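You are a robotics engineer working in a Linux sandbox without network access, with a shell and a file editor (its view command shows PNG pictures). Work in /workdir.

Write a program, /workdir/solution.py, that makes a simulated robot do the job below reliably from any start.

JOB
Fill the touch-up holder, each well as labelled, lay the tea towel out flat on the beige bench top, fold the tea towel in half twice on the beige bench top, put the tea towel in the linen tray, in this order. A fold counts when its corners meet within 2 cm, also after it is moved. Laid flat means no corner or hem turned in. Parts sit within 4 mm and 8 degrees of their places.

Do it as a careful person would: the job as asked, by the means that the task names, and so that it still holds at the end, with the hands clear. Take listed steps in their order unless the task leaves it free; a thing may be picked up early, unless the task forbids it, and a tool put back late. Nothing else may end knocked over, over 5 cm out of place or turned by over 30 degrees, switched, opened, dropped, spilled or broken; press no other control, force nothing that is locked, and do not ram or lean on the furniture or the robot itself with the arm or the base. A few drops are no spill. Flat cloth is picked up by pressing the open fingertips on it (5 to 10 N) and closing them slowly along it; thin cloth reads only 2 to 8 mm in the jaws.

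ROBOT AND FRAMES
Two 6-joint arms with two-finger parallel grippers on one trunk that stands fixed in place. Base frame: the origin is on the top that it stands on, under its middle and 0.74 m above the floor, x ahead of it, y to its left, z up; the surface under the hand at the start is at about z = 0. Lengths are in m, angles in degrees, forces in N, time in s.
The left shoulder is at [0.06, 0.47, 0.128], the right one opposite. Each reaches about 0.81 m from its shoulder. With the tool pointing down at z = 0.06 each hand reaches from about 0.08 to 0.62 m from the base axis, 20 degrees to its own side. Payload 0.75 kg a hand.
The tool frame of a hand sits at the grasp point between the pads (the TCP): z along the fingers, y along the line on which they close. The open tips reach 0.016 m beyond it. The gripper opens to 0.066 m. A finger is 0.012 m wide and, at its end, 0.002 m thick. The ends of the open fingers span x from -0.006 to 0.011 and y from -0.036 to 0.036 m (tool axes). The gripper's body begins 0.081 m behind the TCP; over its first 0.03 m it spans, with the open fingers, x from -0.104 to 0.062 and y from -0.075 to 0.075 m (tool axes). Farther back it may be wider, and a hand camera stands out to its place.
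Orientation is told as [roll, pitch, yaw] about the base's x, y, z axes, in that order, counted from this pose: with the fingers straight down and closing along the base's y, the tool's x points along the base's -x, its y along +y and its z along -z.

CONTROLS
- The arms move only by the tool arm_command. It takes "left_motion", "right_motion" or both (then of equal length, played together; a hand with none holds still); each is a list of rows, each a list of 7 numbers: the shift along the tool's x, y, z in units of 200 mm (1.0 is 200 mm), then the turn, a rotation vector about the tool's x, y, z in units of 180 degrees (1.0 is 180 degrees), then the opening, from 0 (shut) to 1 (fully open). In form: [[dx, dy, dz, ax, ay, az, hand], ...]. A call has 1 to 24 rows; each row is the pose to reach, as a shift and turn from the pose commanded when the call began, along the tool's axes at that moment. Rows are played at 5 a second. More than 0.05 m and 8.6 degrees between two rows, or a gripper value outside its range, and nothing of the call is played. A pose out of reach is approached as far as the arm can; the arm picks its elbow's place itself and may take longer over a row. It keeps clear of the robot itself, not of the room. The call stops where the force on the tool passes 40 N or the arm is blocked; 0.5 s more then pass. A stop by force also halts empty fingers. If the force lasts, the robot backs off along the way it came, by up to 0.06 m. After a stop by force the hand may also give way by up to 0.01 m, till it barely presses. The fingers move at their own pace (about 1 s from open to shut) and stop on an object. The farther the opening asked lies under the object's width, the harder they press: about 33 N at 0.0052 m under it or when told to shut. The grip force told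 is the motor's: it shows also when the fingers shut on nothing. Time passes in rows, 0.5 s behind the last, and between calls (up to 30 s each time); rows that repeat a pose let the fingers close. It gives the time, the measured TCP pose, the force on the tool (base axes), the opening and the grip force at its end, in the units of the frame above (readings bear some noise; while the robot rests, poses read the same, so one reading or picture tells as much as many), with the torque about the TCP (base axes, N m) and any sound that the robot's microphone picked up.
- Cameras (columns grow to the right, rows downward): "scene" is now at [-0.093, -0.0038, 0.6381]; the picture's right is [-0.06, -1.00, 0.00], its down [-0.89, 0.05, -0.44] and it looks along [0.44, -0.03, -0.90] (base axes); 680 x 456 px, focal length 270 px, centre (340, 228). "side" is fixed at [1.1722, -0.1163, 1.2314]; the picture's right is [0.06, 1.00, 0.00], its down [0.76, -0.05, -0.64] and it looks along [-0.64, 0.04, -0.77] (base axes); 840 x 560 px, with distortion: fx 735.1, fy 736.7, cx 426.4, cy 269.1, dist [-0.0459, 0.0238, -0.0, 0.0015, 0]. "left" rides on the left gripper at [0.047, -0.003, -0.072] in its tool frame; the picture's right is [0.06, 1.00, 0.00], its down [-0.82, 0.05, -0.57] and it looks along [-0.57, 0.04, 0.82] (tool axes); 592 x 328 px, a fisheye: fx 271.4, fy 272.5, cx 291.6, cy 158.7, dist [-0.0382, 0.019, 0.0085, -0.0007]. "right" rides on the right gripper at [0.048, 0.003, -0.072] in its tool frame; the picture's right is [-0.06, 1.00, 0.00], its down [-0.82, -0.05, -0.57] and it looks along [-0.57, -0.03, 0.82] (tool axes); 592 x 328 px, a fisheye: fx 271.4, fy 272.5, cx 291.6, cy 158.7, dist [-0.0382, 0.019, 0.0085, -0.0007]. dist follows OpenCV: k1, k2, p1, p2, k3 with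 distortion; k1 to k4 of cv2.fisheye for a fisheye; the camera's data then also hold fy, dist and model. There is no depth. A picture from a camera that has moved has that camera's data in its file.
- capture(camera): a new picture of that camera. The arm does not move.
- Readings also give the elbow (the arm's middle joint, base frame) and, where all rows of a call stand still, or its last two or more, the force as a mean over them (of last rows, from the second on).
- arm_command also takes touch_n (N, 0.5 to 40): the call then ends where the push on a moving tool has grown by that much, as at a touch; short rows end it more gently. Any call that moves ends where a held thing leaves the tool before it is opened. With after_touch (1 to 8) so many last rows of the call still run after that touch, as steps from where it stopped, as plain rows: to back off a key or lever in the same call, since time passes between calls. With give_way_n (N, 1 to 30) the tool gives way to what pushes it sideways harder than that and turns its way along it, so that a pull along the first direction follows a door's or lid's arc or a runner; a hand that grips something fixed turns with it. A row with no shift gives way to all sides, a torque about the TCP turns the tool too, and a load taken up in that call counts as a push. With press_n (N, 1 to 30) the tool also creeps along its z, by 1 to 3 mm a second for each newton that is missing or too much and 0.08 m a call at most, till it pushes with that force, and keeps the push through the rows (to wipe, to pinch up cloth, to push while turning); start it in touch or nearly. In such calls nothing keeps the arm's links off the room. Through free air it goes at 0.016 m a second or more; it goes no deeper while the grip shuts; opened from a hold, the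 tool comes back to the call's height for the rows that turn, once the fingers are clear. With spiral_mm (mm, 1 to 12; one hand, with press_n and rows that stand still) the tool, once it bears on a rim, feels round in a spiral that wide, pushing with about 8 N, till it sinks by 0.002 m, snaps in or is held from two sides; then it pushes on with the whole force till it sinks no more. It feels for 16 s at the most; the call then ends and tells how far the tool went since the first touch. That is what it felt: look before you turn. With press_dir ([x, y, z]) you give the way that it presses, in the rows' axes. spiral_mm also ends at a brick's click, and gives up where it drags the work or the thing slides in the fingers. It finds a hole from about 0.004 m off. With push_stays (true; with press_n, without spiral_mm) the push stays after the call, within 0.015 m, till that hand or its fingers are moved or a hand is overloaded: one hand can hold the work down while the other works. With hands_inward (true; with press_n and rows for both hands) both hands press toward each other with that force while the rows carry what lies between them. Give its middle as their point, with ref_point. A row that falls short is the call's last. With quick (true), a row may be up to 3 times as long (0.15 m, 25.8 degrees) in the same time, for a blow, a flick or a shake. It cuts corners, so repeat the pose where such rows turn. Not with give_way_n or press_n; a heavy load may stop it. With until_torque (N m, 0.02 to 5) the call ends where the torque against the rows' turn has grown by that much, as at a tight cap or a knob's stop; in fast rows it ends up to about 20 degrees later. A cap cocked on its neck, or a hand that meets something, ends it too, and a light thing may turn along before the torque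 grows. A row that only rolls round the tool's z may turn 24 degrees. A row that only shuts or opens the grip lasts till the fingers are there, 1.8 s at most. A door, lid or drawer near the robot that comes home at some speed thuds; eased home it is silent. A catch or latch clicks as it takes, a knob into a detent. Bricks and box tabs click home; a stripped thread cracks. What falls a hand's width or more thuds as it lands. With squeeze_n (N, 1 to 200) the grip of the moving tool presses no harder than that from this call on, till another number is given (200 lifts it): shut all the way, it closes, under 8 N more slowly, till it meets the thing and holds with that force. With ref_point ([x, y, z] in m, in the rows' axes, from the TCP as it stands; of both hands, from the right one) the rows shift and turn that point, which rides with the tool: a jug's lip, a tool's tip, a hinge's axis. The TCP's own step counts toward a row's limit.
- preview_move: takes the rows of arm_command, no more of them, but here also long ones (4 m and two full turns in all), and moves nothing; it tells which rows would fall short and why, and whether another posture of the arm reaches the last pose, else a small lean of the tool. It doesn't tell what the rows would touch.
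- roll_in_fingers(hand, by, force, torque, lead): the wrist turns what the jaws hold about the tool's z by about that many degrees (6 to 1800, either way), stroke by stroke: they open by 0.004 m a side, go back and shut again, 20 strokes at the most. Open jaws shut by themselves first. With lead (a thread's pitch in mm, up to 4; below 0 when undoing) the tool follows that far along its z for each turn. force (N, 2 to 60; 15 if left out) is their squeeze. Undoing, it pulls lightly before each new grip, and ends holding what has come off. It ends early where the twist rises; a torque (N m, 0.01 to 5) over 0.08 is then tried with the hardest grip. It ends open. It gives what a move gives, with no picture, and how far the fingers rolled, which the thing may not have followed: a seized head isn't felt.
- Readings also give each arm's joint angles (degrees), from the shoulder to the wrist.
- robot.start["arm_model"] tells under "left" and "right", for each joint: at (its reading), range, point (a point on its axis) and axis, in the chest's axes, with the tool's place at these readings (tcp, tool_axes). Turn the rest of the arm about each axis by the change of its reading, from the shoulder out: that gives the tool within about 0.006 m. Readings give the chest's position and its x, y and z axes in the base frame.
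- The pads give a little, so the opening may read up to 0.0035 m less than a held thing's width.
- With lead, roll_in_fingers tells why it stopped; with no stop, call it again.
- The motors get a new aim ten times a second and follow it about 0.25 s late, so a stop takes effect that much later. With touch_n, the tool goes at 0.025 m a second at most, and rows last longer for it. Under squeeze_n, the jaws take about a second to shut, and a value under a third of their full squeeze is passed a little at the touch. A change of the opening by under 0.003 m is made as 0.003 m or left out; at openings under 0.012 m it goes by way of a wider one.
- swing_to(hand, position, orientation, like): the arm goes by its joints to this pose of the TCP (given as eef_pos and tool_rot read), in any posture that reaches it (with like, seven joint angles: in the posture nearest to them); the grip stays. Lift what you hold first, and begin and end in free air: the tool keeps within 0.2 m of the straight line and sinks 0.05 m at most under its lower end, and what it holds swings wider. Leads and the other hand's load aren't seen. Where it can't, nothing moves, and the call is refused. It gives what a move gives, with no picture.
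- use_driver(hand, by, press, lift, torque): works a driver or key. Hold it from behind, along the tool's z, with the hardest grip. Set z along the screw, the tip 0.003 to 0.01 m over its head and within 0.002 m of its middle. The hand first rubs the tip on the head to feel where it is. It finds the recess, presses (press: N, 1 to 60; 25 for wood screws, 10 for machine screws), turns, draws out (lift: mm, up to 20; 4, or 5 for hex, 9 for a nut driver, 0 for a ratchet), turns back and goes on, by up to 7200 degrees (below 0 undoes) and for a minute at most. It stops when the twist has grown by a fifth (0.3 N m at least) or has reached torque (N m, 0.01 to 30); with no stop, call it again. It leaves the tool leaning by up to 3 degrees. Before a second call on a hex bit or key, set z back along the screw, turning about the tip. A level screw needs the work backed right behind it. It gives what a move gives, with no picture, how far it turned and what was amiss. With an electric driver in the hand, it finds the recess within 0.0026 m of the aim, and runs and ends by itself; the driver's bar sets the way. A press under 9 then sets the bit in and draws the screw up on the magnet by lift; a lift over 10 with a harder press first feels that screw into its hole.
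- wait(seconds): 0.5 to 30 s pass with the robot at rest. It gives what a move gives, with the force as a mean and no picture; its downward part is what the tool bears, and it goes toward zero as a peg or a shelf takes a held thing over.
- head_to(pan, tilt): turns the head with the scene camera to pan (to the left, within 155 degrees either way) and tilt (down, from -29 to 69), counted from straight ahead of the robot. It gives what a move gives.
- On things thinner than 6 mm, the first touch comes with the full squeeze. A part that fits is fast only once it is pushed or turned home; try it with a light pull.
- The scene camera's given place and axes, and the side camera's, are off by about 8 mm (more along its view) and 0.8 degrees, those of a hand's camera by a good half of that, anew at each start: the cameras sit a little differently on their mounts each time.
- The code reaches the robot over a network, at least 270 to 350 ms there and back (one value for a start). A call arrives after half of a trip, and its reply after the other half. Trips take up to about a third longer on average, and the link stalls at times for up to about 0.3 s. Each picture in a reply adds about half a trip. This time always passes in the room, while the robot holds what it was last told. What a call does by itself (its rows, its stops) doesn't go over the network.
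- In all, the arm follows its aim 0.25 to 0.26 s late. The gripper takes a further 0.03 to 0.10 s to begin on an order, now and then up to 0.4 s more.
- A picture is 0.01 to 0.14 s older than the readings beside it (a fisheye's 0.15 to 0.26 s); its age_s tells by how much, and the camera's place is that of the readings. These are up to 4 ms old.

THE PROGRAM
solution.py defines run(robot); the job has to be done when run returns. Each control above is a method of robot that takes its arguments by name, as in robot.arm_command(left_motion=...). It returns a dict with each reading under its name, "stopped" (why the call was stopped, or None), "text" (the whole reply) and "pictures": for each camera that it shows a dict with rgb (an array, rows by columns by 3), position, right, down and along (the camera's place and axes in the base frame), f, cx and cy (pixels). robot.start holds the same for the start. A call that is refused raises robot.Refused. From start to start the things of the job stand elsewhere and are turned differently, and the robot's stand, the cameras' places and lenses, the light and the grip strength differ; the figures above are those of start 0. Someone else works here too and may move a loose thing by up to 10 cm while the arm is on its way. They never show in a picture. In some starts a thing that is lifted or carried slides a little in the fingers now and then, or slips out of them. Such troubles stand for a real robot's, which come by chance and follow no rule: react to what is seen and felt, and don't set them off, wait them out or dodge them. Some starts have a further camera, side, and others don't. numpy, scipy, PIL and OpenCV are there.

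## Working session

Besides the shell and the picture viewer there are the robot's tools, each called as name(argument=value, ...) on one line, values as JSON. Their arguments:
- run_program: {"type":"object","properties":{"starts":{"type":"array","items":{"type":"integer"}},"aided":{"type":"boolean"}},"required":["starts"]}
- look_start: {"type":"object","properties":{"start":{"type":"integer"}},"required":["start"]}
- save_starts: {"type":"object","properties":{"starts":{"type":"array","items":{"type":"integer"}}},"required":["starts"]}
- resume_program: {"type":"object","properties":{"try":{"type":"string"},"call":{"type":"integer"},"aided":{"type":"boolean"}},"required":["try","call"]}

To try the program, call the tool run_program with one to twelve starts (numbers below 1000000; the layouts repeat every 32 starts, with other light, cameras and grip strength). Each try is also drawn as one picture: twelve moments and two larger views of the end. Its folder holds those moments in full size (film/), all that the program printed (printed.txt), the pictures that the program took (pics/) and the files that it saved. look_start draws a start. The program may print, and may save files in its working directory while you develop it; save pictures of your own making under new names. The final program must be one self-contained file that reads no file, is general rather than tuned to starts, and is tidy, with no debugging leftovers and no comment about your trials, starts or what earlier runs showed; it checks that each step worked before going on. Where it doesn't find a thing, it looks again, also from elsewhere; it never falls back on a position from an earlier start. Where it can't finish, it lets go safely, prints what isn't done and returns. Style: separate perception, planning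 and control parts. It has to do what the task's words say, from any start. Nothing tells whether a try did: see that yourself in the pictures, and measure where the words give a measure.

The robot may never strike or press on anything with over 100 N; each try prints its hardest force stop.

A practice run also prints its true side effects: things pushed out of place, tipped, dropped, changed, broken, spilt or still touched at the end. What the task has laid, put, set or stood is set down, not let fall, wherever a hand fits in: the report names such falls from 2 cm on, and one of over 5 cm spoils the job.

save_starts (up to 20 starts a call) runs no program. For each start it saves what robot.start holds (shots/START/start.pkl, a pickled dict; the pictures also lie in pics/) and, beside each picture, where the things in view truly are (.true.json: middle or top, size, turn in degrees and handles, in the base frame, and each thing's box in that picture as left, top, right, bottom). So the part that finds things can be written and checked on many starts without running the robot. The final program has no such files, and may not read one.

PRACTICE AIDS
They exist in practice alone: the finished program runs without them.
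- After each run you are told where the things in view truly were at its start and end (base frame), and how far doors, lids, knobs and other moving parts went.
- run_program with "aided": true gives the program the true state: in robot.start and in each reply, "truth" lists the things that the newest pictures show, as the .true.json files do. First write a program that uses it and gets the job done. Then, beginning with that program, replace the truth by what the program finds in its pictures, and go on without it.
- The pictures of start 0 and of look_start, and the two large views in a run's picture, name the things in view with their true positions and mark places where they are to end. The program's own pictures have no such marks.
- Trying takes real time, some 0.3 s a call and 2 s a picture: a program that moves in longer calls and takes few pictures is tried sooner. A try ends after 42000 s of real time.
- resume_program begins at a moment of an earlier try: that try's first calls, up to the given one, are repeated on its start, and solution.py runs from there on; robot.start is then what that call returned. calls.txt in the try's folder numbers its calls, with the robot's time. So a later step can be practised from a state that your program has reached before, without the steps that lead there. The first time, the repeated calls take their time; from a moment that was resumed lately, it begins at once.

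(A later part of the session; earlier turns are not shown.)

run_program(starts=[7,6,3,20,9,10], aided=true)

```text
start 7: the program crashed; ended at 162 s after 97 calls; force stops 0; side effects: none; picture: runs/071_start7/film.png
truly, at the start (base frame, m): cleaner bottle middle [0.293, 0.388, 0.053], turned -68.0 degrees; swab tube middle [0.102, 0.235, 0.043], turned 93.0 degrees; cavity paint pot middle [0.083, 0.155, 0.03], turned -70.0 degrees; primer pot middle [0.203, 0.013, 0.03], turned -70.0 degrees; thinner bottle middle [0.215, 0.396, 0.04], turned -59.0 degrees; polish jar middle [0.25, 0.205, 0.028], turned 74.0 degrees; grease pot middle [0.235, 0.128, 0.028], turned 59.0 degrees; brush tube middle [0.244, 0.271, 0.043], turned 21.0 degrees; sanding paste pot middle [0.325, 0.039, 0.028], turned -9.0 degrees; tea towel middle [0.472, -0.051, 0.021], its own corners [[0.459, -0.111, 0.001], [0.346, -0.127, 0.012], [0.517, 0.038, 0.001], [0.585, -0.092, 0.008]], 26% lying open; beige bench top top [0.26, -0.07, 0.0], turned 90.0 degrees; tray top [0.41, -0.465, 0.004], turned 90.0 degrees; touch-up holder middle [0.475, 0.27, 0.016], turned 90.0 degrees; linen tray middle [0.41, -0.465, 0.015], turned 90.0 degrees
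truly, at the end (base frame, m): cleaner bottle middle [0.293, 0.388, 0.053], turned -68.0 degrees; swab tube middle [0.102, 0.235, 0.043], turned 93.0 degrees; cavity paint pot middle [0.083, 0.155, 0.03], turned -70.0 degrees; primer pot middle [0.203, 0.013, 0.03], turned -70.0 degrees; thinner bottle middle [0.215, 0.396, 0.04], turned -59.0 degrees; polish jar middle [0.473, 0.329, 0.034], turned 107.0 degrees; grease pot middle [0.531, 0.209, 0.034], turned 93.0 degrees; brush tube middle [0.244, 0.271, 0.043], turned 21.0 degrees; sanding paste pot middle [0.325, 0.039, 0.028], turned -9.0 degrees; tea towel middle [0.472, -0.051, 0.021], its own corners [[0.459, -0.111, 0.001], [0.346, -0.127, 0.012], [0.517, 0.038, 0.001], [0.585, -0.092, 0.008]], 26% lying open; beige bench top top [0.26, -0.07, 0.0], turned 90.0 degrees; tray top [0.41, -0.465, 0.004], turned 90.0 degrees; linen tray middle [0.41, -0.465, 0.015], turned 90.0 degrees; touch-up holder middle [0.476, 0.269, 0.016], turned 90.0 degrees
  return _methods._mean(a, axis=axis, dtype=dtype,
  ret = ret.dtype.type(ret / rcount)
Traceback (most recent call last):
  File "solution.py", line 2940, in run
    stage.run()
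    ~~~~~~~~~^^
  File "solution.py", line 2187, in run
    self.handle(kind)
    ~~~~~~~~~~~^^^^^^
  File "solution.py", line 2209, in handle
    self.look_at(kind)
    ~~~~~~~~~~~~^^^^^^
  File "solution.py", line 2271, in look_at
    if kind not in self.stock.update_near(self.rig.look(self.arm), before.p):
                   ~~~~~~~~~~~~~~~~~~~~~~^^^^^^^^^^^^^^^^^^^^^^^^^^^^^^^^^^^
  File "solution.py", line 2148, in update_near
    for kind, (pose, score) in self.find(view, point, 0.14).items():
                               ~~~~~~~~~^^^^^^^^^^^^^^^^^^^
  File "solution.py", line 2133, in find
    candidates += container_candidates(view, kind, within(self.on_holder), HOLDER_TOP, True)
  File "solution.py", line 828, in container_candidates
    for seed in colour_seeds(view, fit, kind, free):
                ~~~~~~~~~~~~^^^^^^^^^^^^^^^^^^^^^^^
  File "solution.py", line 819, in colour_seeds
    patch = (cv2.GaussianBlur(fit, (0, 0), 0.6 * size) - cv2.GaussianBlur(fit, (0, 0), 2.0 * size))[rows, cols]
             ~~~~~~~~~~~~~~~~^^^^^^^^^^^^^^^^^^^^^^^^^
cv2.error: OpenCV(4.12.0) /io/opencv/modules/imgproc/src/smooth.dispatch.cpp:293: error: (-215:Assertion failed) ksize.width > 0 && ksize.width % 2 == 1 && ksize.height > 0 && ksize.height % 2 == 1 in function 'createGaussianKernels'

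start 6: the program ran to its end; ended at 4459 s after 2341 calls; force stops 0; side effects: none; picture: runs/071_start6/film.png
truly, at the start (base frame, m): cleaner bottle middle [0.166, 0.2, 0.053], turned 84.0 degrees; swab tube middle [0.026, 0.322, 0.043], turned -158.0 degrees; cavity paint pot middle [0.213, 0.382, 0.03], turned 27.0 degrees; primer pot middle [0.274, 0.161, 0.03], turned 171.0 degrees; thinner bottle middle [0.231, 0.075, 0.04], turned -110.0 degrees; polish jar middle [0.317, 0.379, 0.028], turned 93.0 degrees; grease pot middle [0.114, 0.053, 0.028], turned 139.0 degrees; brush tube middle [0.086, 0.175, 0.043], turned 164.0 degrees; sanding paste pot middle [0.102, -0.012, 0.028], turned -157.0 degrees; tea towel middle [0.348, -0.089, 0.021], its own corners [[0.335, -0.161, 0.001], [0.218, -0.16, 0.018], [0.372, -0.018, 0.001], [0.457, -0.139, 0.005]], 25% lying open; beige bench top top [0.21, -0.12, 0.0], turned 90.0 degrees; tray top [0.36, -0.515, 0.004], turned 90.0 degrees; touch-up holder middle [0.425, 0.22, 0.016], turned 90.0 degrees; linen tray middle [0.36, -0.515, 0.015], turned 90.0 degrees
truly, at the end (base frame, m): cleaner bottle middle [0.358, 0.162, 0.059], turned 107.0 degrees; swab tube middle [0.357, 0.222, 0.049], turned -96.0 degrees; cavity paint pot middle [0.358, 0.28, 0.036], turned 24.0 degrees; primer pot middle [0.418, 0.162, 0.036], turned -174.0 degrees; thinner bottle middle [0.418, 0.222, 0.046], turned -88.0 degrees; polish jar middle [0.418, 0.28, 0.034], turned 85.0 degrees; grease pot middle [0.481, 0.162, 0.034], turned -145.0 degrees; brush tube middle [0.48, 0.221, 0.049], turned -154.0 degrees; sanding paste pot middle [0.48, 0.283, 0.034], turned -126.0 degrees; tea towel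 middle [0.349, 0.028, 0.018], its own corners [[0.32, -0.123, 0.01], [0.431, 0.076, 0.001], [0.37, 0.049, 0.051], [0.41, 0.094, 0.025]], 25% lying open; beige bench top top [0.21, -0.12, 0.0], turned 90.0 degrees; tray top [0.36, -0.515, 0.004], turned 90.0 degrees; linen tray middle [0.36, -0.515, 0.015], turned 90.0 degrees; steel parts dish middle [0.07, 0.71, 0.191], turned 90.0 degrees; touch-up holder middle [0.424, 0.221, 0.016], turned 91.0 degrees
Stopped, as no tries are left. Not done: laying the towel flat and folding it, folding the towel again, putting the towel in the tray.

start 3: the program crashed; ended at 92 s after 54 calls; force stops 0; side effects: none; picture: runs/071_start3/film.png
truly, at the start (base frame, m): cleaner bottle middle [0.02, 0.119, 0.053], turned 103.0 degrees; swab tube middle [0.246, 0.178, 0.043], turned -152.0 degrees; cavity paint pot middle [0.138, 0.194, 0.03], turned 89.0 degrees; primer pot middle [0.128, 0.013, 0.03], turned 33.0 degrees; thinner bottle middle [0.149, 0.367, 0.04], turned -27.0 degrees; polish jar middle [0.267, 0.046, 0.028], turned 110.0 degrees; grease pot middle [0.061, 0.225, 0.028], turned 131.0 degrees; brush tube middle [0.097, 0.32, 0.043], turned -17.0 degrees; sanding paste pot middle [0.368, 0.143, 0.028], turned -160.0 degrees; tea towel middle [0.422, -0.061, 0.026], its own corners [[0.414, -0.081, 0.001], [0.311, -0.14, 0.027], [0.391, 0.006, 0.001], [0.54, -0.034, 0.001]], 20% lying open; beige bench top top [0.21, -0.07, 0.0], turned 90.0 degrees; tray top [0.36, -0.465, 0.004], turned 90.0 degrees; touch-up holder middle [0.425, 0.27, 0.016], turned 90.0 degrees
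truly, at the end (base frame, m): cleaner bottle middle [0.02, 0.119, 0.053], turned 103.0 degrees; swab tube middle [0.246, 0.178, 0.043], turned -152.0 degrees; cavity paint pot middle [0.138, 0.194, 0.03], turned 89.0 degrees; primer pot middle [0.128, 0.013, 0.03], turned 33.0 degrees; thinner bottle middle [0.149, 0.367, 0.04], turned -27.0 degrees; polish jar middle [0.187, 0.101, 0.028], turned 117.0 degrees; grease pot middle [0.061, 0.225, 0.028], turned 131.0 degrees; brush tube middle [0.097, 0.32, 0.043], turned -17.0 degrees; sanding paste pot middle [0.368, 0.143, 0.028], turned -160.0 degrees; tea towel middle [0.422, -0.061, 0.026], its own corners [[0.414, -0.081, 0.001], [0.311, -0.14, 0.027], [0.391, 0.006, 0.001], [0.54, -0.034, 0.001]], 20% lying open; beige bench top top [0.21, -0.07, 0.0], turned 90.0 degrees; tray top [0.36, -0.465, 0.004], turned 90.0 degrees; linen tray middle [0.36, -0.465, 0.015], turned 90.0 degrees; touch-up holder middle [0.425, 0.27, 0.016], turned 90.0 degrees
  return _methods._mean(a, axis=axis, dtype=dtype,
  ret = ret.dtype.type(ret / rcount)
Traceback (most recent call last):
  File "solution.py", line 2940, in run
    stage.run()
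    ~~~~~~~~~^^
  File "solution.py", line 2187, in run
    self.handle(kind)
    ~~~~~~~~~~~^^^^^^
  File "solution.py", line 2209, in handle
    self.look_at(kind)
    ~~~~~~~~~~~~^^^^^^
  File "solution.py", line 2271, in look_at
    if kind not in self.stock.update_near(self.rig.look(self.arm), before.p):
                   ~~~~~~~~~~~~~~~~~~~~~~^^^^^^^^^^^^^^^^^^^^^^^^^^^^^^^^^^^
  File "solution.py", line 2148, in update_near
    for kind, (pose, score) in self.find(view, point, 0.14).items():
                               ~~~~~~~~~^^^^^^^^^^^^^^^^^^^
  File "solution.py", line 2133, in find
    candidates += container_candidates(view, kind, within(self.on_holder), HOLDER_TOP, True)
  File "solution.py", line 828, in container_candidates
    for seed in colour_seeds(view, fit, kind, free):
                ~~~~~~~~~~~~^^^^^^^^^^^^^^^^^^^^^^^
  File "solution.py", line 819, in colour_seeds
    patch = (cv2.GaussianBlur(fit, (0, 0), 0.6 * size) - cv2.GaussianBlur(fit, (0, 0), 2.0 * size))[rows, cols]
             ~~~~~~~~~~~~~~~~^^^^^^^^^^^^^^^^^^^^^^^^^
cv2.error: OpenCV(4.12.0) /io/opencv/modules/imgproc/src/smooth.dispatch.cpp:293: error: (-215:Assertion failed) ksize.width > 0 && ksize.width % 2 == 1 && ksize.height > 0 && ksize.height % 2 == 1 in function 'createGaussianKernels'

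start 20: the program crashed; ended at 270 s after 167 calls; force stops 0; side effects: none; picture: runs/071_start20/film.png
truly, at the start (base frame, m): cleaner bottle middle [0.229, 0.176, 0.053], turned 149.0 degrees; swab tube middle [0.251, 0.392, 0.043], turned 112.0 degrees; cavity paint pot middle [0.315, 0.199, 0.03], turned 28.0 degrees; primer pot middle [0.125, 0.118, 0.03], turned -12.0 degrees; thinner bottle middle [0.325, 0.02, 0.04], turned 84.0 degrees; polish jar middle [0.235, 0.292, 0.028], turned -87.0 degrees; grease pot middle [0.252, 0.096, 0.028], turned -82.0 degrees; brush tube middle [0.162, 0.262, 0.043], turned -3.0 degrees; sanding paste pot middle [0.224, -0.067, 0.028], turned -47.0 degrees; tea towel middle [0.412, -0.126, 0.024], its own corners [[0.411, -0.147, 0.001], [0.327, -0.228, 0.012], [0.433, -0.075, 0.001], [0.529, -0.139, 0.001]], 22% lying open; beige bench top top [0.26, -0.12, 0.0], turned 90.0 degrees; tray top [0.41, -0.515, 0.004], turned 90.0 degrees; touch-up holder middle [0.475, 0.22, 0.016], turned 90.0 degrees; linen tray middle [0.41, -0.515, 0.015], turned 90.0 degrees
truly, at the end (base frame, m): cleaner bottle middle [0.229, 0.176, 0.053], turned 149.0 degrees; swab tube middle [0.251, 0.392, 0.043], turned 112.0 degrees; cavity paint pot middle [0.409, 0.279, 0.036], turned 36.0 degrees; primer pot middle [0.469, 0.161, 0.036], turned 30.0 degrees; thinner bottle middle [0.325, 0.019, 0.04], turned 85.0 degrees; polish jar middle [0.468, 0.281, 0.034], turned -76.0 degrees; grease pot middle [0.53, 0.161, 0.034], turned -83.0 degrees; brush tube middle [0.162, 0.262, 0.043], turned -3.0 degrees; sanding paste pot middle [0.53, 0.28, 0.034], turned 4.0 degrees; tea towel middle [0.412, -0.126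, 0.024], its own corners [[0.411, -0.147, 0.001], [0.327, -0.228, 0.012], [0.433, -0.075, 0.001], [0.529, -0.139, 0.001]], 22% lying open; beige bench top top [0.26, -0.12, 0.0], turned 90.0 degrees; tray top [0.41, -0.515, 0.004], turned 90.0 degrees; linen tray middle [0.41, -0.515, 0.015], turned 90.0 degrees; touch-up holder middle [0.475, 0.22, 0.016], turned 90.0 degrees
  return _methods._mean(a, axis=axis, dtype=dtype,
  ret = ret.dtype.type(ret / rcount)
Traceback (most recent call last):
  File "solution.py", line 2940, in run
    stage.run()
    ~~~~~~~~~^^
  File "solution.py", line 2187, in run
    self.handle(kind)
    ~~~~~~~~~~~^^^^^^
  File "solution.py", line 2209, in handle
    self.look_at(kind)
    ~~~~~~~~~~~~^^^^^^
  File "solution.py", line 2271, in look_at
    if kind not in self.stock.update_near(self.rig.look(self.arm), before.p):
                   ~~~~~~~~~~~~~~~~~~~~~~^^^^^^^^^^^^^^^^^^^^^^^^^^^^^^^^^^^
  File "solution.py", line 2148, in update_near
    for kind, (pose, score) in self.find(view, point, 0.14).items():
                               ~~~~~~~~~^^^^^^^^^^^^^^^^^^^
  File "solution.py", line 2133, in find
    candidates += container_candidates(view, kind, within(self.on_holder), HOLDER_TOP, True)
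  File "solution.py", line 828, in container_candidates
    for seed in colour_seeds(view, fit, kind, free):
                ~~~~~~~~~~~~^^^^^^^^^^^^^^^^^^^^^^^
  File "solution.py", line 819, in colour_seeds
    patch = (cv2.GaussianBlur(fit, (0, 0), 0.6 * size) - cv2.GaussianBlur(fit, (0, 0), 2.0 * size))[rows, cols]
             ~~~~~~~~~~~~~~~~^^^^^^^^^^^^^^^^^^^^^^^^^
cv2.error: OpenCV(4.12.0) /io/opencv/modules/imgproc/src/smooth.dispatch.cpp:293: error: (-215:Assertion failed) ksize.width > 0 && ksize.width % 2 == 1 && ksize.height > 0 && ksize.height % 2 == 1 in function 'createGaussianKernels'

start 9: the program crashed; ended at 349 s after 221 calls; force stops 0; side effects: none; picture: runs/071_start9/film.png
truly, at the start (base frame, m): cleaner bottle middle [0.091, 0.073, 0.053], turned 141.0 degrees; swab tube middle [0.074, 0.334, 0.043], turned 128.0 degrees; cavity paint pot middle [0.425, 0.112, 0.03], turned -153.0 degrees; primer pot middle [0.296, -0.014, 0.03], turned -115.0 degrees; thinner bottle middle [0.224, 0.413, 0.04], turned 46.0 degrees; polish jar middle [0.047, 0.162, 0.028], turned 143.0 degrees; grease pot middle [0.152, 0.224, 0.028], turned 68.0 degrees; brush tube middle [0.258, 0.205, 0.043], turned 160.0 degrees; sanding paste pot middle [0.225, 0.356, 0.028], turned 80.0 degrees; tea towel middle [0.454, -0.046, 0.021], its own corners [[0.408, -0.074, 0.001], [0.323, -0.093, 0.008], [0.502, 0.013, 0.001], [0.548, -0.118, 0.001]], 24% lying open; beige bench top top [0.26, -0.07, 0.0], turned 90.0 degrees; tray top [0.41, -0.465, 0.004], turned 90.0 degrees; touch-up holder middle [0.475, 0.27, 0.016], turned 90.0 degrees; linen tray middle [0.41, -0.465, 0.015], turned 90.0 degrees
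truly, at the end (base frame, m): cleaner bottle middle [0.091, 0.073, 0.053], turned 141.0 degrees; swab tube middle [0.409, 0.271, 0.049], turned 180.0 degrees; cavity paint pot middle [0.41, 0.33, 0.036], turned -130.0 degrees; primer pot middle [0.472, 0.21, 0.036], turned -15.0 degrees; thinner bottle middle [0.469, 0.27, 0.046], turned 14.0 degrees; polish jar middle [0.47, 0.33, 0.034], turned -143.0 degrees; grease pot middle [0.53, 0.21, 0.034], turned 115.0 degrees; brush tube middle [0.531, 0.27, 0.049], turned -171.0 degrees; sanding paste pot middle [0.532, 0.329, 0.034], turned 107.0 degrees; tea towel middle [0.454, -0.046, 0.021], its own corners [[0.408, -0.074, 0.001], [0.323, -0.093, 0.008], [0.502, 0.013, 0.001], [0.548, -0.118, 0.001]], 24% lying open; beige bench top top [0.26, -0.07, 0.0], turned 90.0 degrees; tray top [0.41, -0.465, 0.004], turned 90.0 degrees; linen tray middle [0.41, -0.465, 0.015], turned 90.0 degrees
  return _methods._mean(a, axis=axis, dtype=dtype,
  ret = ret.dtype.type(ret / rcount)
Traceback (most recent call last):
  File "solution.py", line 2940, in run
    stage.run()
    ~~~~~~~~~^^
  File "solution.py", line 2187, in run
    self.handle(kind)
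    ~~~~~~~~~~~^^^^^^
  File "solution.py", line 2209, in handle
    self.look_at(kind)
    ~~~~~~~~~~~~^^^^^^
  File "solution.py", line 2271, in look_at
    if kind not in self.stock.update_near(self.rig.look(self.arm), before.p):
                   ~~~~~~~~~~~~~~~~~~~~~~^^^^^^^^^^^^^^^^^^^^^^^^^^^^^^^^^^^
  File "solution.py", line 2148, in update_near
    for kind, (pose, score) in self.find(view, point, 0.14).items():
                               ~~~~~~~~~^^^^^^^^^^^^^^^^^^^
  File "solution.py", line 2133, in find
    candidates += container_candidates(view, kind, within(self.on_holder), HOLDER_TOP, True)
  File "solution.py", line 828, in container_candidates
    for seed in colour_seeds(view, fit, kind, free):
                ~~~~~~~~~~~~^^^^^^^^^^^^^^^^^^^^^^^
  File "solution.py", line 819, in colour_seeds
    patch = (cv2.GaussianBlur(fit, (0, 0), 0.6 * size) - cv2.GaussianBlur(fit, (0, 0), 2.0 * size))[rows, cols]
             ~~~~~~~~~~~~~~~~^^^^^^^^^^^^^^^^^^^^^^^^^
cv2.error: OpenCV(4.12.0) /io/opencv/modules/imgproc/src/smooth.dispatch.cpp:293: error: (-215:Assertion failed) ksize.width > 0 && ksize.width % 2 == 1 && ksize.height > 0 && ksize.height % 2 == 1 in function 'createGaussianKernels'

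start 10: the program crashed; ended at 196 s after 118 calls; force stops 0; side effects: none; picture: runs/071_start10/film.png
truly, at the start (base frame, m): cleaner bottle middle [0.312, 0.227, 0.053], turned 70.0 degrees; swab tube middle [0.367, 0.12, 0.043], turned 129.0 degrees; cavity paint pot middle [0.275, 0.372, 0.03], turned 27.0 degrees; primer pot middle [0.265, 0.078, 0.03], turned -104.0 degrees; thinner bottle middle [0.168, 0.205, 0.04], turned -105.0 degrees; polish jar middle [0.095, 0.173, 0.028], turned 10.0 degrees; grease pot middle [0.292, 0.158, 0.028], turned 115.0 degrees; brush tube middle [0.245, 0.245, 0.043], turned 54.0 degrees; sanding paste pot middle [0.127, 0.322, 0.028], turned 132.0 degrees; tea towel middle [0.447, -0.029, 0.022], its own corners [[0.426, -0.07, 0.001], [0.315, -0.083, 0.014], [0.471, 0.035, 0.001], [0.556, -0.083, 0.002]], 24% lying open; beige bench top top [0.26, -0.07, 0.0], turned 90.0 degrees; tray top [0.41, -0.465, 0.004], turned 90.0 degrees; touch-up holder middle [0.475, 0.27, 0.016], turned 90.0 degrees
truly, at the end (base frame, m): cleaner bottle middle [0.312, 0.227, 0.053], turned 70.0 degrees; swab tube middle [0.367, 0.12, 0.043], turned 129.0 degrees; cavity paint pot middle [0.275, 0.372, 0.03], turned 27.0 degrees; primer pot middle [0.265, 0.078, 0.03], turned -104.0 degrees; thinner bottle middle [0.168, 0.205, 0.04], turned -105.0 degrees; polish jar middle [0.469, 0.33, 0.034], turned 84.0 degrees; grease pot middle [0.532, 0.211, 0.034], turned 150.0 degrees; brush tube middle [0.245, 0.245, 0.043], turned 54.0 degrees; sanding paste pot middle [0.53, 0.329, 0.034], turned -178.0 degrees; tea towel middle [0.447, -0.029, 0.022], its own corners [[0.426, -0.07, 0.001], [0.315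, -0.083, 0.014], [0.471, 0.035, 0.001], [0.556, -0.083, 0.002]], 24% lying open; beige bench top top [0.26, -0.07, 0.0], turned 90.0 degrees; tray top [0.41, -0.465, 0.004], turned 90.0 degrees; linen tray middle [0.41, -0.465, 0.015], turned 90.0 degrees; touch-up holder middle [0.475, 0.27, 0.016], turned 90.0 degrees
  return _methods._mean(a, axis=axis, dtype=dtype,
  ret = ret.dtype.type(ret / rcount)
Traceback (most recent call last):
  File "solution.py", line 2940, in run
    stage.run()
    ~~~~~~~~~^^
  File "solution.py", line 2187, in run
    self.handle(kind)
    ~~~~~~~~~~~^^^^^^
  File "solution.py", line 2209, in handle
    self.look_at(kind)
    ~~~~~~~~~~~~^^^^^^
  File "solution.py", line 2271, in look_at
    if kind not in self.stock.update_near(self.rig.look(self.arm), before.p):
                   ~~~~~~~~~~~~~~~~~~~~~~^^^^^^^^^^^^^^^^^^^^^^^^^^^^^^^^^^^
  File "solution.py", line 2148, in update_near
    for kind, (pose, score) in self.find(view, point, 0.14).items():
                               ~~~~~~~~~^^^^^^^^^^^^^^^^^^^
  File "solution.py", line 2133, in find
    candidates += container_candidates(view, kind, within(self.on_holder), HOLDER_TOP, True)
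  File "solution.py", line 828, in container_candidates
    for seed in colour_seeds(view, fit, kind, free):
                ~~~~~~~~~~~~^^^^^^^^^^^^^^^^^^^^^^^
  File "solution.py", line 819, in colour_seeds
    patch = (cv2.GaussianBlur(fit, (0, 0), 0.6 * size) - cv2.GaussianBlur(fit, (0, 0), 2.0 * size))[rows, cols]
             ~~~~~~~~~~~~~~~~^^^^^^^^^^^^^^^^^^^^^^^^^
cv2.error: OpenCV(4.12.0) /io/opencv/modules/imgproc/src/smooth.dispatch.cpp:293: error: (-215:Assertion failed) ksize.width > 0 && ksize.width % 2 == 1 && ksize.height > 0 && ksize.height % 2 == 1 in function 'createGaussianKernels'
```

```bash
cd /workdir; for s in 7 3 20 9 10; do echo == $s; grep -B8 -A12 "TROUBLE" runs/071_start$s/log.txt | cut -c1-220 | tail -24; tail -4 runs/071_start$s/log.txt | cut -c1-200; done; cat src/22_see_containers.py
```

```text
== 7
[82 136]    stopped: stopped in row 1 (left hand): the force on the tool changed by as much as was asked; the commanded pose now lies on the row's line, as far along as the tool got
[82 136]   down [ -1.9   0.9 -25.1] [-2.9  2.7 -1.9]
[85 140]   seated 0.94 0.58
[88 144]   near sanding paste pot [0.3241 0.0385 0.    ] 0.92 0.82 True stands
[88 144]   near primer pot [0.2025 0.0138 0.    ] 0.70 0.71 True stands
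[88 144] TAKE sanding paste pot [0.3257 0.036  0.047 ] clearance 0.051 [  0.   0. -59.]
[91 148]   over [-0.2284  0.632   0.    ] 0.84 0.77
[93 152]   at grasp [ 0.294  -0.2563  8.2302]
[93 152] TROUBLE the fingers met something on the way to the sanding paste pot {'name': 'sanding paste pot', 'centre': [0.325, 0.039, 0.028], 'size': [0.034, 0.034, 0.056], 'yaw': -9.0, 'tilt': 0, 'foot_top_z': [0.0, 0.0
[95 155] holder search [0.474 0.27  0.   ] 0.0 0.49122375
[95 155]   holder fit [ 1.8  2.8 -2.3] [ 0.04 -0.05  0.21] fits 244 of 309 hold 113.0
[95 155] survey sanding paste pot [0.3226 0.0351 0.    ] 0.86 stands
[95 155] survey brush tube [0.2388 0.2705 0.    ] 0.81 stands
[95 155] survey cavity paint pot [0.0773 0.1545 0.    ] 0.72 stands
[95 155] survey primer pot [0.2021 0.01   0.    ] 0.64 stands
[95 155] survey cleaner bottle [0.2896 0.39   0.    ] 0.64 stands
[95 155] survey swab tube [0.0953 0.2365 0.    ] 0.56 stands
[95 155] survey thinner bottle [0.2121 0.3964 0.    ] 0.55 stands
[95 155] survey primer pot [0.2021 0.01   0.    ] 0.64 stands
[95 155] survey cleaner bottle [0.2896 0.39   0.    ] 0.64 stands
[95 155] survey swab tube [0.0953 0.2365 0.    ] 0.56 stands
[95 155] survey thinner bottle [0.2121 0.3964 0.    ] 0.55 stands
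== 3
[45 72] survey primer pot [0.1312 0.0104 0.    ] 0.69 stands
[45 72] survey grease pot [0.0619 0.226  0.    ] 0.68 stands
[45 72] survey cleaner bottle [0.0187 0.1196 0.    ] 0.59 stands
[45 72] survey swab tube [0.2482 0.1763 0.    ] 0.47 stands
[47 78]   near polish jar [0.2701 0.0423 0.    ] 0.94 0.88 True stands
[47 78]   near primer pot [0.1309 0.011  0.    ] 0.53 0.56 True stands
[47 78] TAKE polish jar [0.2715 0.0396 0.047 ] clearance 0.057 [  0.   0. -64.]
[50 82]   over [4.8939 3.8554 0.    ] 0.00 0.16
[50 82] TROUBLE the polish jar is not where it was {'name': 'polish jar', 'centre': [0.187, 0.101, 0.028], 'size': [0.038, 0.038, 0.055], 'yaw': 117.0, 'tilt': 0, 'foot_top_z': [0.0, 0.055]}
[52 86] holder search [0.426 0.264 0.   ] -4.0000000000000195 0.53408176
[52 86]   holder fit [-3.9 -2.8  0.9] [-0.14 -0.08 -3.14] fits 384 of 444 hold 161.6
[52 86] survey polish jar [0.1874 0.0994 0.    ] 0.84 stands
[52 86] survey brush tube [0.0995 0.3197 0.    ] 0.81 stands
[52 86] survey sanding paste pot [0.3711 0.1398 0.    ] 0.80 stands
[52 86] survey cavity paint pot [0.1414 0.1947 0.    ] 0.77 stands
[52 86] survey thinner bottle [0.1528 0.3667 0.    ] 0.74 stands
[52 86] survey primer pot [0.1281 0.0108 0.    ] 0.72 stands
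[52 86] survey grease pot [0.0619 0.226  0.    ] 0.68 stands
[52 86] survey cleaner bottle [0.0187 0.1196 0.    ] 0.59 stands
[52 86] survey swab tube [0.2482 0.1763 0.    ] 0.46 stands
[52 86] survey primer pot [0.1281 0.0108 0.    ] 0.72 stands
[52 86] survey grease pot [0.0619 0.226  0.    ] 0.68 stands
[52 86] survey cleaner bottle [0.0187 0.1196 0.    ] 0.59 stands
[52 86] survey swab tube [0.2482 0.1763 0.    ] 0.46 stands
== 20
[143 225]   down [ -1.5   1.3 -24.5] [-2.9  1.2 -1.9]
[146 228]   seated 0.72 0.48
[149 232]   near thinner bottle [0.3296 0.0199 0.    ] 0.77 0.87 True stands
[149 232] TAKE thinner bottle [0.3311 0.0173 0.047 ] clearance 0.089 [  0.   0. -59.]
[152 236]   over [-0.4154  0.0264  0.    ] 0.73 0.78
[154 240]   at grasp [-0.6312  0.5382 10.6261]
[154 240] TROUBLE the fingers met something on the way to the thinner bottle {'name': 'thinner bottle', 'centre': [0.325, 0.019, 0.04], 'size': [0.029, 0.029, 0.08], 'yaw': 85.0, 'tilt': 0, 'foot_top_z': [0.0, 0.08]}
[156 244] holder search [0.474 0.216 0.   ] 4.0 0.3795932
[156 244]   holder fit [-0.6 -3.8 -2.5] [ 0.02 -0.11  3.75] fits 161 of 194 hold 67.1
[156 244] survey brush tube [0.1596 0.2649 0.    ] 0.80 stands
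[156 244] survey thinner bottle [0.3265 0.0176 0.    ] 0.77 stands
[156 244] survey swab tube [0.2514 0.3978 0.    ] 0.60 stands
[156 244] survey cleaner bottle [0.2287 0.1777 0.    ] 0.58 stands
[158 251]   near thinner bottle [0.3293 0.0199 0.    ] 0.76 0.88 True stands
[158 251] TAKE thinner bottle [0.3308 0.0174 0.047 ] clearance 0.089 [  0.   0. -59.]
[161 255]   over [-0.0098  0.2471  0.    ] 0.70 0.77
[163 259]   at grasp [0.5637 0.6623 8.8075]
[163 259] TROUBLE the fingers met something on the way to the thinner bottle {'name': 'thinner bottle', 'centre': [0.325, 0.019, 0.04], 'size': [0.029, 0.029, 0.08], 'yaw': 85.0, 'tilt': 0, 'foot_top_z': [0.0, 0.08]}
[165 263] holder search [0.474 0.216 0.   ] 4.0 0.37998176
[165 263]   holder fit [-0.7 -3.8 -2.4] [ 0.01 -0.1   3.78] fits 163 of 194 hold 67.2
[165 263] survey brush tube [0.1596 0.2649 0.    ] 0.80 stands
[165 263] survey thinner bottle [0.3265 0.0176 0.    ] 0.77 stands
[165 263] survey cleaner bottle [0.2287 0.1777 0.    ] 0.58 stands
[165 263] survey swab tube [0.2515 0.3982 0.    ] 0.58 stands
[165 263] survey brush tube [0.1596 0.2649 0.    ] 0.80 stands
[165 263] survey thinner bottle [0.3265 0.0176 0.    ] 0.77 stands
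[165 263] survey cleaner bottle [0.2287 0.1777 0.    ] 0.58 stands
[165 263] survey swab tube [0.2515 0.3982 0.    ] 0.58 stands
== 9
[205 321]   line [ 0.3 -0.3  7.2]
[206 324]    stopped: stopped in row 1 (left hand): the force on the tool changed by as much as was asked; the commanded pose now lies on the row's line, as far along as the tool got
[206 324]   down [ -1.    0.6 -25.2] [-1.2  0.6 -1.1]
[209 327]   seated 0.65 0.51
[212 331]   near cleaner bottle [0.0959 0.0729 0.    ] 0.63 0.83 True stands
[212 331] TAKE cleaner bottle [0.0989 0.0727 0.063 ] clearance 0.015 [ 0.  0. -5.]
[215 334]   over [-0.3549  0.1286  0.    ] 0.59 0.77
[217 339]   at grasp [-1.0228  0.5059  9.1701]
[217 339] TROUBLE the fingers met something on the way to the cleaner bottle {'name': 'cleaner bottle', 'centre': [0.091, 0.073, 0.053], 'size': [0.04, 0.04, 0.105], 'yaw': 141.0, 'tilt': 0, 'foot_top_z': [0.0, 0.105]}
[219 343] holder search [0.072 0.426 0.   ] 0.0 0.37486258
[219 343]   holder fit [-1.6 -4.4 -2.9] [-0.01 -0.04  0.01] fits 7 of 169 hold 1.9
[219 343] survey cleaner bottle [0.0908 0.0712 0.    ] 0.61 stands
[217 339] TROUBLE the fingers met something on the way to the cleaner bottle {'name': 'cleaner bottle', 'centre': [0.091, 0.073, 0.053], 'size': [0.04, 0.04, 0.105], 'yaw': 141.0, 'tilt': 0, 'foot_top
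[219 343] holder search [0.072 0.426 0.   ] 0.0 0.37486258
[219 343]   holder fit [-1.6 -4.4 -2.9] [-0.01 -0.04  0.01] fits 7 of 169 hold 1.9
[219 343] survey cleaner bottle [0.0908 0.0712 0.    ] 0.61 stands
== 10
[106 170]   holder fit [-0.3  0.  -0. ] [-0.03  0.02 -0.09] fits 136 of 150 hold 63.0
[106 170]   line [-0.6  2.4 10.3]
[107 173]   line [-0.2 -0.2  4.8]
[108 176]    stopped: stopped in row 1 (left hand): the force on the tool changed by as much as was asked; the commanded pose now lies on the row's line, as far along as the tool got
[108 176]   down [ -0.6  -0.1 -24.9] [-1.7  0.6 -0.4]
[111 179]   seated 0.85 0.70
[114 185]   near primer pot [0.266  0.0799 0.    ] 0.91 0.67 True stands
[114 185]   near swab tube [0.3678 0.1223 0.    ] 0.77 0.72 True stands
[114 185] TROUBLE the cavity paint pot is not where it was {'name': 'cavity paint pot', 'centre': [0.275, 0.372, 0.03], 'size': [0.036, 0.036, 0.06], 'yaw': 27.0, 'tilt': 0, 'foot_top_z': [0.0, 0.06]}
[116 189] holder search [0.474 0.276 0.   ] 0.0 0.4845908
[116 189]   holder fit [2.4 0.8 0.1] [-0.14 -0.04 -0.6 ] fits 238 of 270 hold 100.4
[116 189] survey thinner bottle [0.1632 0.2078 0.    ] 0.82 stands
[116 189] survey brush tube [0.2405 0.2475 0.    ] 0.81 stands
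[116 189] survey swab tube [0.3653 0.1229 0.    ] 0.71 stands
[116 189] survey primer pot [0.2654 0.0807 0.    ] 0.64 stands
[116 189] survey cleaner bottle [0.3109 0.2316 0.    ] 0.59 stands
[116 189] survey cavity paint pot [0.2993 0.4081 0.018 ] 0.57 -131.99999999999997
[116 189] survey swab tube [0.3653 0.1229 0.    ] 0.71 stands
[116 189] survey primer pot [0.2654 0.0807 0.    ] 0.64 stands
[116 189] survey cleaner bottle [0.3109 0.2316 0.    ] 0.59 stands
[116 189] survey cavity paint pot [0.2993 0.4081 0.018 ] 0.57 -131.99999999999997


# ======================================================================================
# Perception: the containers; a container's pose is that of the middle of its bottom
# ======================================================================================

BAND = 1
Fit = namedtuple("Fit", "pose share support")


def profile(kind):
    """Radius and height of the circles between a container's sections; section BAND is its white band."""
    radius, height = kind.radius, kind.height
    cap = 0.58 * radius if kind.bottle else radius - 0.0002
    return [(radius - 0.0005, 0.0), (radius, height - 0.048), (radius, height - 0.025),
            (radius - 0.0003, height - 0.024), (cap, height - 0.016), (cap, height - 0.0017)]


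def container_parts(kind, pose):
    rings = [placed(pose, ring(radius, z, 24)) for radius, z in profile(kind)]
    return [np.vstack(pair) for pair in zip(rings, rings[1:])]


def middle_of(kind, pose):
    return placed(pose, 0.5 * kind.height * UP)


def stands(pose):
    return pose.R[2, 2] > 0.9


def lying_pose(kind, middle, toward):
    """A container on its side, its cap pointing along the heading toward."""
    R = about_z(toward) @ about_y(np.pi / 2)
    return Pose(middle - 0.5 * kind.height * R[:, 2], R)


def is_white(kind):
    return min(kind.colour) > 160


def coloured_like(view, kind):
    """An image of how well each pixel fits the container's colour; the towel's blue is more cyan."""
    blue, violet = blue_tint(view.colour)
    return likeness(view.colour, kind.colour, kind.hue_tolerance, *kind.light) * ((blue < 0.06) | (violet > 0.51))


def section_map(view, kind, pose):
    """For each pixel, which of the container's sections would show there; -1 beside it."""
    parts = container_parts(kind, pose)
    eye = relative(pose, view.pose).p[2]
    heights = np.array([z for _, z in profile(kind)])
    sections = np.full(view.blocked.shape, -1)
    for i in np.argsort(-np.maximum(heights[:-1] - eye, eye - heights[1:])):
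        sections[view.outline_of(parts[i]) > 0] = i
    return sections


def edge_pixels(view, points, onward):
    """Pixel positions of edge points, and the normals to the left of the edges' way."""
    uv = view.project(points)
    return uv, left_of(unit(view.project(onward) - uv))


def container_edges(view, kind, pose, with_band=False):
    """Points, in its own frame, round the container's coloured area, and for each a point further on."""
    eye = relative(pose, view.pose).p
    circles = profile(kind)
    points, onward = [], []
    for radius, z in circles[:3] + circles[3:4] * kind.bottle + circles[-1:]:
        points.append(ring(radius, z, 40))
        onward.append(points[-1] @ about_z(0.02))
    for (r0, z0), (r1, z1) in zip(circles, circles[1:]):
        if abs(r0 - r1) < 0.001 < z1 - z0 and length(eye[:2]) > 1.2 * r0:
            for side in (-1, 1):
                out = direction(heading(eye) + side * np.arccos(r0 / length(eye[:2])))
                z = np.arange(z0 + 0.002, z1 - 0.001, 0.003)
                points.append(at(np.tile(min(r0, r1) * out, (len(z), 1)), z))
                onward.append(points[-1] + 0.0005 * UP)
    points, onward = np.vstack(points), np.vstack(onward)
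    uv, normals = edge_pixels(view, placed(pose, points), placed(pose, onward))
    sections = section_map(view, kind, pose)
    band = (sections == BAND) & (not is_white(kind))

    def drop_in(area):
        area = area.astype(np.float32)
        return view.sample(area, uv - 1.5 * normals) - view.sample(area, uv + 1.5 * normals)

    drop = drop_in((sections >= 0) & ~band)
    if with_band:
        drop = np.where((points[:, 2] >= circles[BAND][1]) & (np.abs(drop) <= 0.7), drop_in(band), drop)
    keep = np.abs(drop) > 0.7
    return points[keep], (points + np.sign(drop)[:, None] * (onward - points))[keep]


def outline_scores(view, fit, kind, pose, turns, shifts, pivot):
    """How well the colour image fit bears out the container at each turn about a pivot and each shift."""
    points, onward = container_edges(view, kind, pose)
    if len(points) < 12:
        return np.zeros((len(turns), len(shifts)))
    reach = max(1.6, 0.002 * view.focal[0] / length(middle_of(kind, pose) - view.pose.p))
    smooth = cv2.GaussianBlur(fit, (0, 0), 0.3 * reach)
    scores = []
    for vector in turns:
        turned = pivoted(pose, pivot, np.append(np.zeros(3), vector))
        _, normals = edge_pixels(view, placed(turned, points), placed(turned, onward))
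        uv = view.project(placed(turned, points) + shifts[:, None])
        inside, outside = uv - reach * normals, uv + reach * normals
        seen = view.sees(inside)
        contrast = view.sample(smooth, inside) * (1.25 - view.sample(smooth, outside)) / 1.25
        scores.append((contrast * seen).sum(axis=1) / (0.7 * seen.sum(axis=1) + 0.3 * len(points)))
    return np.array(scores)


def search_near(view, fit, kind, pose, reach, step):
    """The best place for the container within reach along the bench, and its score."""
    shifts = at(Chart.around((0, 0), reach, step).places.reshape(-1, 2), 0.0)
    scores = outline_scores(view, fit, kind, pose, np.zeros((1, 3)), shifts, pose.p)[0]
    return Pose(pose.p + shifts[scores.argmax()], pose.R), scores.max()


def fit_container(view, kind, pose, axes, pivot, spread):
    """The pose that lines the container's outline up with the picture, the share of it that fits and its extent.

    spread says how far the pose may be off: three shifts along the given axes, three turns about them.
    """
    points, onward = container_edges(view, kind, pose, with_band=True)
    if len(points) < 12:
        return Fit(pose, 0.0, 0)

    def moved(x):
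        return pivoted(pose, pivot, np.append(axes @ x[:3], axes @ x[3:]))

    def edges(x):
        return edge_pixels(view, placed(moved(x), points), placed(moved(x), onward))

    x, fits = fit_edges(view, np.sqrt(view.colour), edges, spread, (2.5, 1.5, 1.0, 1.0), 0.25)
    DEV['edges'] = (edges(x)[0], fits)  # dev
    uv = edges(x)[0]
    spacing = 0.003 * view.focal[0] / length(middle_of(kind, pose) - view.pose.p)
    crowding = np.maximum(1 - length(uv[fits, None] - uv[fits]) / spacing, 0).sum(axis=1)
    return Fit(moved(x), fits.sum() / max(view.sees(uv).sum(), 0.4 * len(points)), (1 / crowding).sum())


def colour_seeds(view, fit, kind, free):
    """Pixels in the middle of the best patches of the container's colour over free parts of the bench."""
    rows, cols = np.mgrid[:fit.shape[0]:2, :fit.shape[1]:2]
    uv = np.stack([cols, rows], -1)
    spots = view.on_level(uv, 0.6 * kind.height)
    size = kind.radius * view.focal[0] / np.median(length(spots - view.pose.p)[free(spots)], axis=None)
    fit = fit * (view.blocked == 0)
    patch = (cv2.GaussianBlur(fit, (0, 0), 0.6 * size) - cv2.GaussianBlur(fit, (0, 0), 2.0 * size))[rows, cols]
    patch *= free(spots)
    peaks = (patch == ndimage.maximum_filter(patch, int(size) + 1)) & (patch > 0.1)
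    return uv[peaks][np.argsort(-patch[peaks])[:6]]


def container_candidates(view, kind, free, level, fallen):
    """Scores and poses for the container at each patch of its colour: standing, and lying if it may have fallen."""
    fit = coloured_like(view, kind)
    for seed in colour_seeds(view, fit, kind, free):
        guesses = [(flat_pose(view.on_level(seed, level + z), z=level), 0.018)
                   for z in np.arange(kind.height - 0.008, 0.0, -0.03)]
        if fallen:
            guesses += [(lying_pose(kind, view.on_level(seed, level + kind.radius), toward), 0.5 * kind.height)
                        for toward in np.radians(np.arange(0, 360, 12))]
        rough = [search_near(view, fit, kind, guess, reach, 0.003) for guess, reach in guesses]
        for pose, _ in sorted(rough, key=lambda found: -found[1])[:4]:
            pose, score = search_near(view, fit, kind, pose, 0.004, 0.001)
            if free(middle_of(kind, pose)):
                yield score, kind, pose


def best_candidates(candidates):
    """The pose and the score of each kind; no two are given the same place."""
    found = {}
    for score, kind, pose in sorted(candidates, key=lambda candidate: -candidate[0]):
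        taken = any(length((middle_of(kind, pose) - middle_of(other, there))[:2]) < 0.8 * (kind.radius + other.radius)
                    for other, (there, _) in found.items())
        if score > 0.3 and kind not in found and not taken:
            found[kind] = (pose, score)
    return found


def refine_resting(view, kind, pose):
    """A finer fit of a container that stands or lies at about this pose."""
    spin = 1e-6 if stands(pose) else 0.1
    fit = fit_container(view, kind, pose, np.eye(3), middle_of(kind, pose), [0.003, 0.003, 0.001, 0.003, 0.003, spin])
    R = about_z(turn_between(pose.R, fit.pose.R)[2]) @ pose.R
    return fit._replace(pose=Pose(at(fit.pose.p, pose.p[2]), R))


def find_held(view, kind, tool, held):
    """The container's pose in the tool frame, starting from where it last was; None if it does not show.

    It is expected to have stayed or to have slid downward; a turn in the fingers needs clear evidence.
    """
    def fitted(pose):
        return fit_container(view, kind, pose, tool.R, tool.p, [0.002, 0.001, 0.003, 0.008, 0.015, 1e-6])

    def worth(fit):
        moved = relative(expected, fit.pose)
        return fit.support * fit.share ** 0.5 / (1 + 3 * np.arccos(min(moved.R[2, 2], 1.0)) + 15 * length(moved.p))

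    dump('held', dict(view=view_state(view), kind=kind.name, tool=tuple(tool), held=tuple(held), gap=DEV['rig'].left.gap, truth=DEV['truth'].get(kind.name))) if DEV['robot'] else 0  # dev
    expected = compose(tool, held)
    nudges = box((0.0, -0.0015, 0.0015), (0.0, -0.0015, 0.0015), (0.0,)) @ tool.R.T
    fits = [fitted(Pose(expected.p + nudge, expected.R)) for nudge in nudges]
    aside = tool.R[:, 1] * (relative(tool, max(fits, key=worth).pose).p[1] - held.p[1])
    fits += [fitted(Pose(expected.p + aside - slide * UP, expected.R)) for slide in np.arange(-0.009, 0.028, 0.003)]
    turns = np.radians(np.arange(-30, 31, 4))[:, None] * tool.R[:, 1]
    shifts = aside + box(np.arange(-0.008, 0.0081, 0.001), [0.0], np.arange(-0.012, 0.0301, 0.002)) @ tool.R.T
    scores = outline_scores(view, coloured_like(view, kind), kind, expected, turns, shifts, tool.p)
    fits += [fitted(pivoted(expected, tool.p, np.append(shifts[row.argmax()], vector)))
             for row, vector in zip(scores, turns)]
    best = max(fits, key=worth)
    log('  held', kind.name, '%.2f %.0f' % best[1:], (relative(tool, best.pose).p * 1000).round(1), 'moved', (relative(expected, best.pose).p * 1000).round(1), np.degrees(turn_between(held.R, relative(tool, best.pose).R)).round(1))  # dev
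    return relative(tool, best.pose) if best.share > 0.5 else None


def seat_in(holder, kind):
    return compose(holder, flat_pose(WELLS[kind], z=WELL_FLOOR))


def holder_in_overview(view, seated=()):
    """The holder's pose in a picture of the head camera, or None; seated are the kinds that stand in it."""
    holder, score = search_holder(view, (0.3, 0.15), 0.35, np.radians(np.arange(0, 360, 4)), 0.006)
    log('holder search', holder.p, np.degrees(heading(holder.R[:, 0])), score)  # dev
    view = copy.copy(view)
    view.blocked = view.blocked.copy()
    block(view, [part for kind in seated for part in container_parts(kind, seat_in(holder, kind))], margin=1)
    camera = camera_against_holder(view, holder, [0.008] * 3 + [0.01, 0.01, 0.05], (3, 2, 1.5, 1), share=0.6)
    return None if camera is None else holder_seen_from(view, camera)
```

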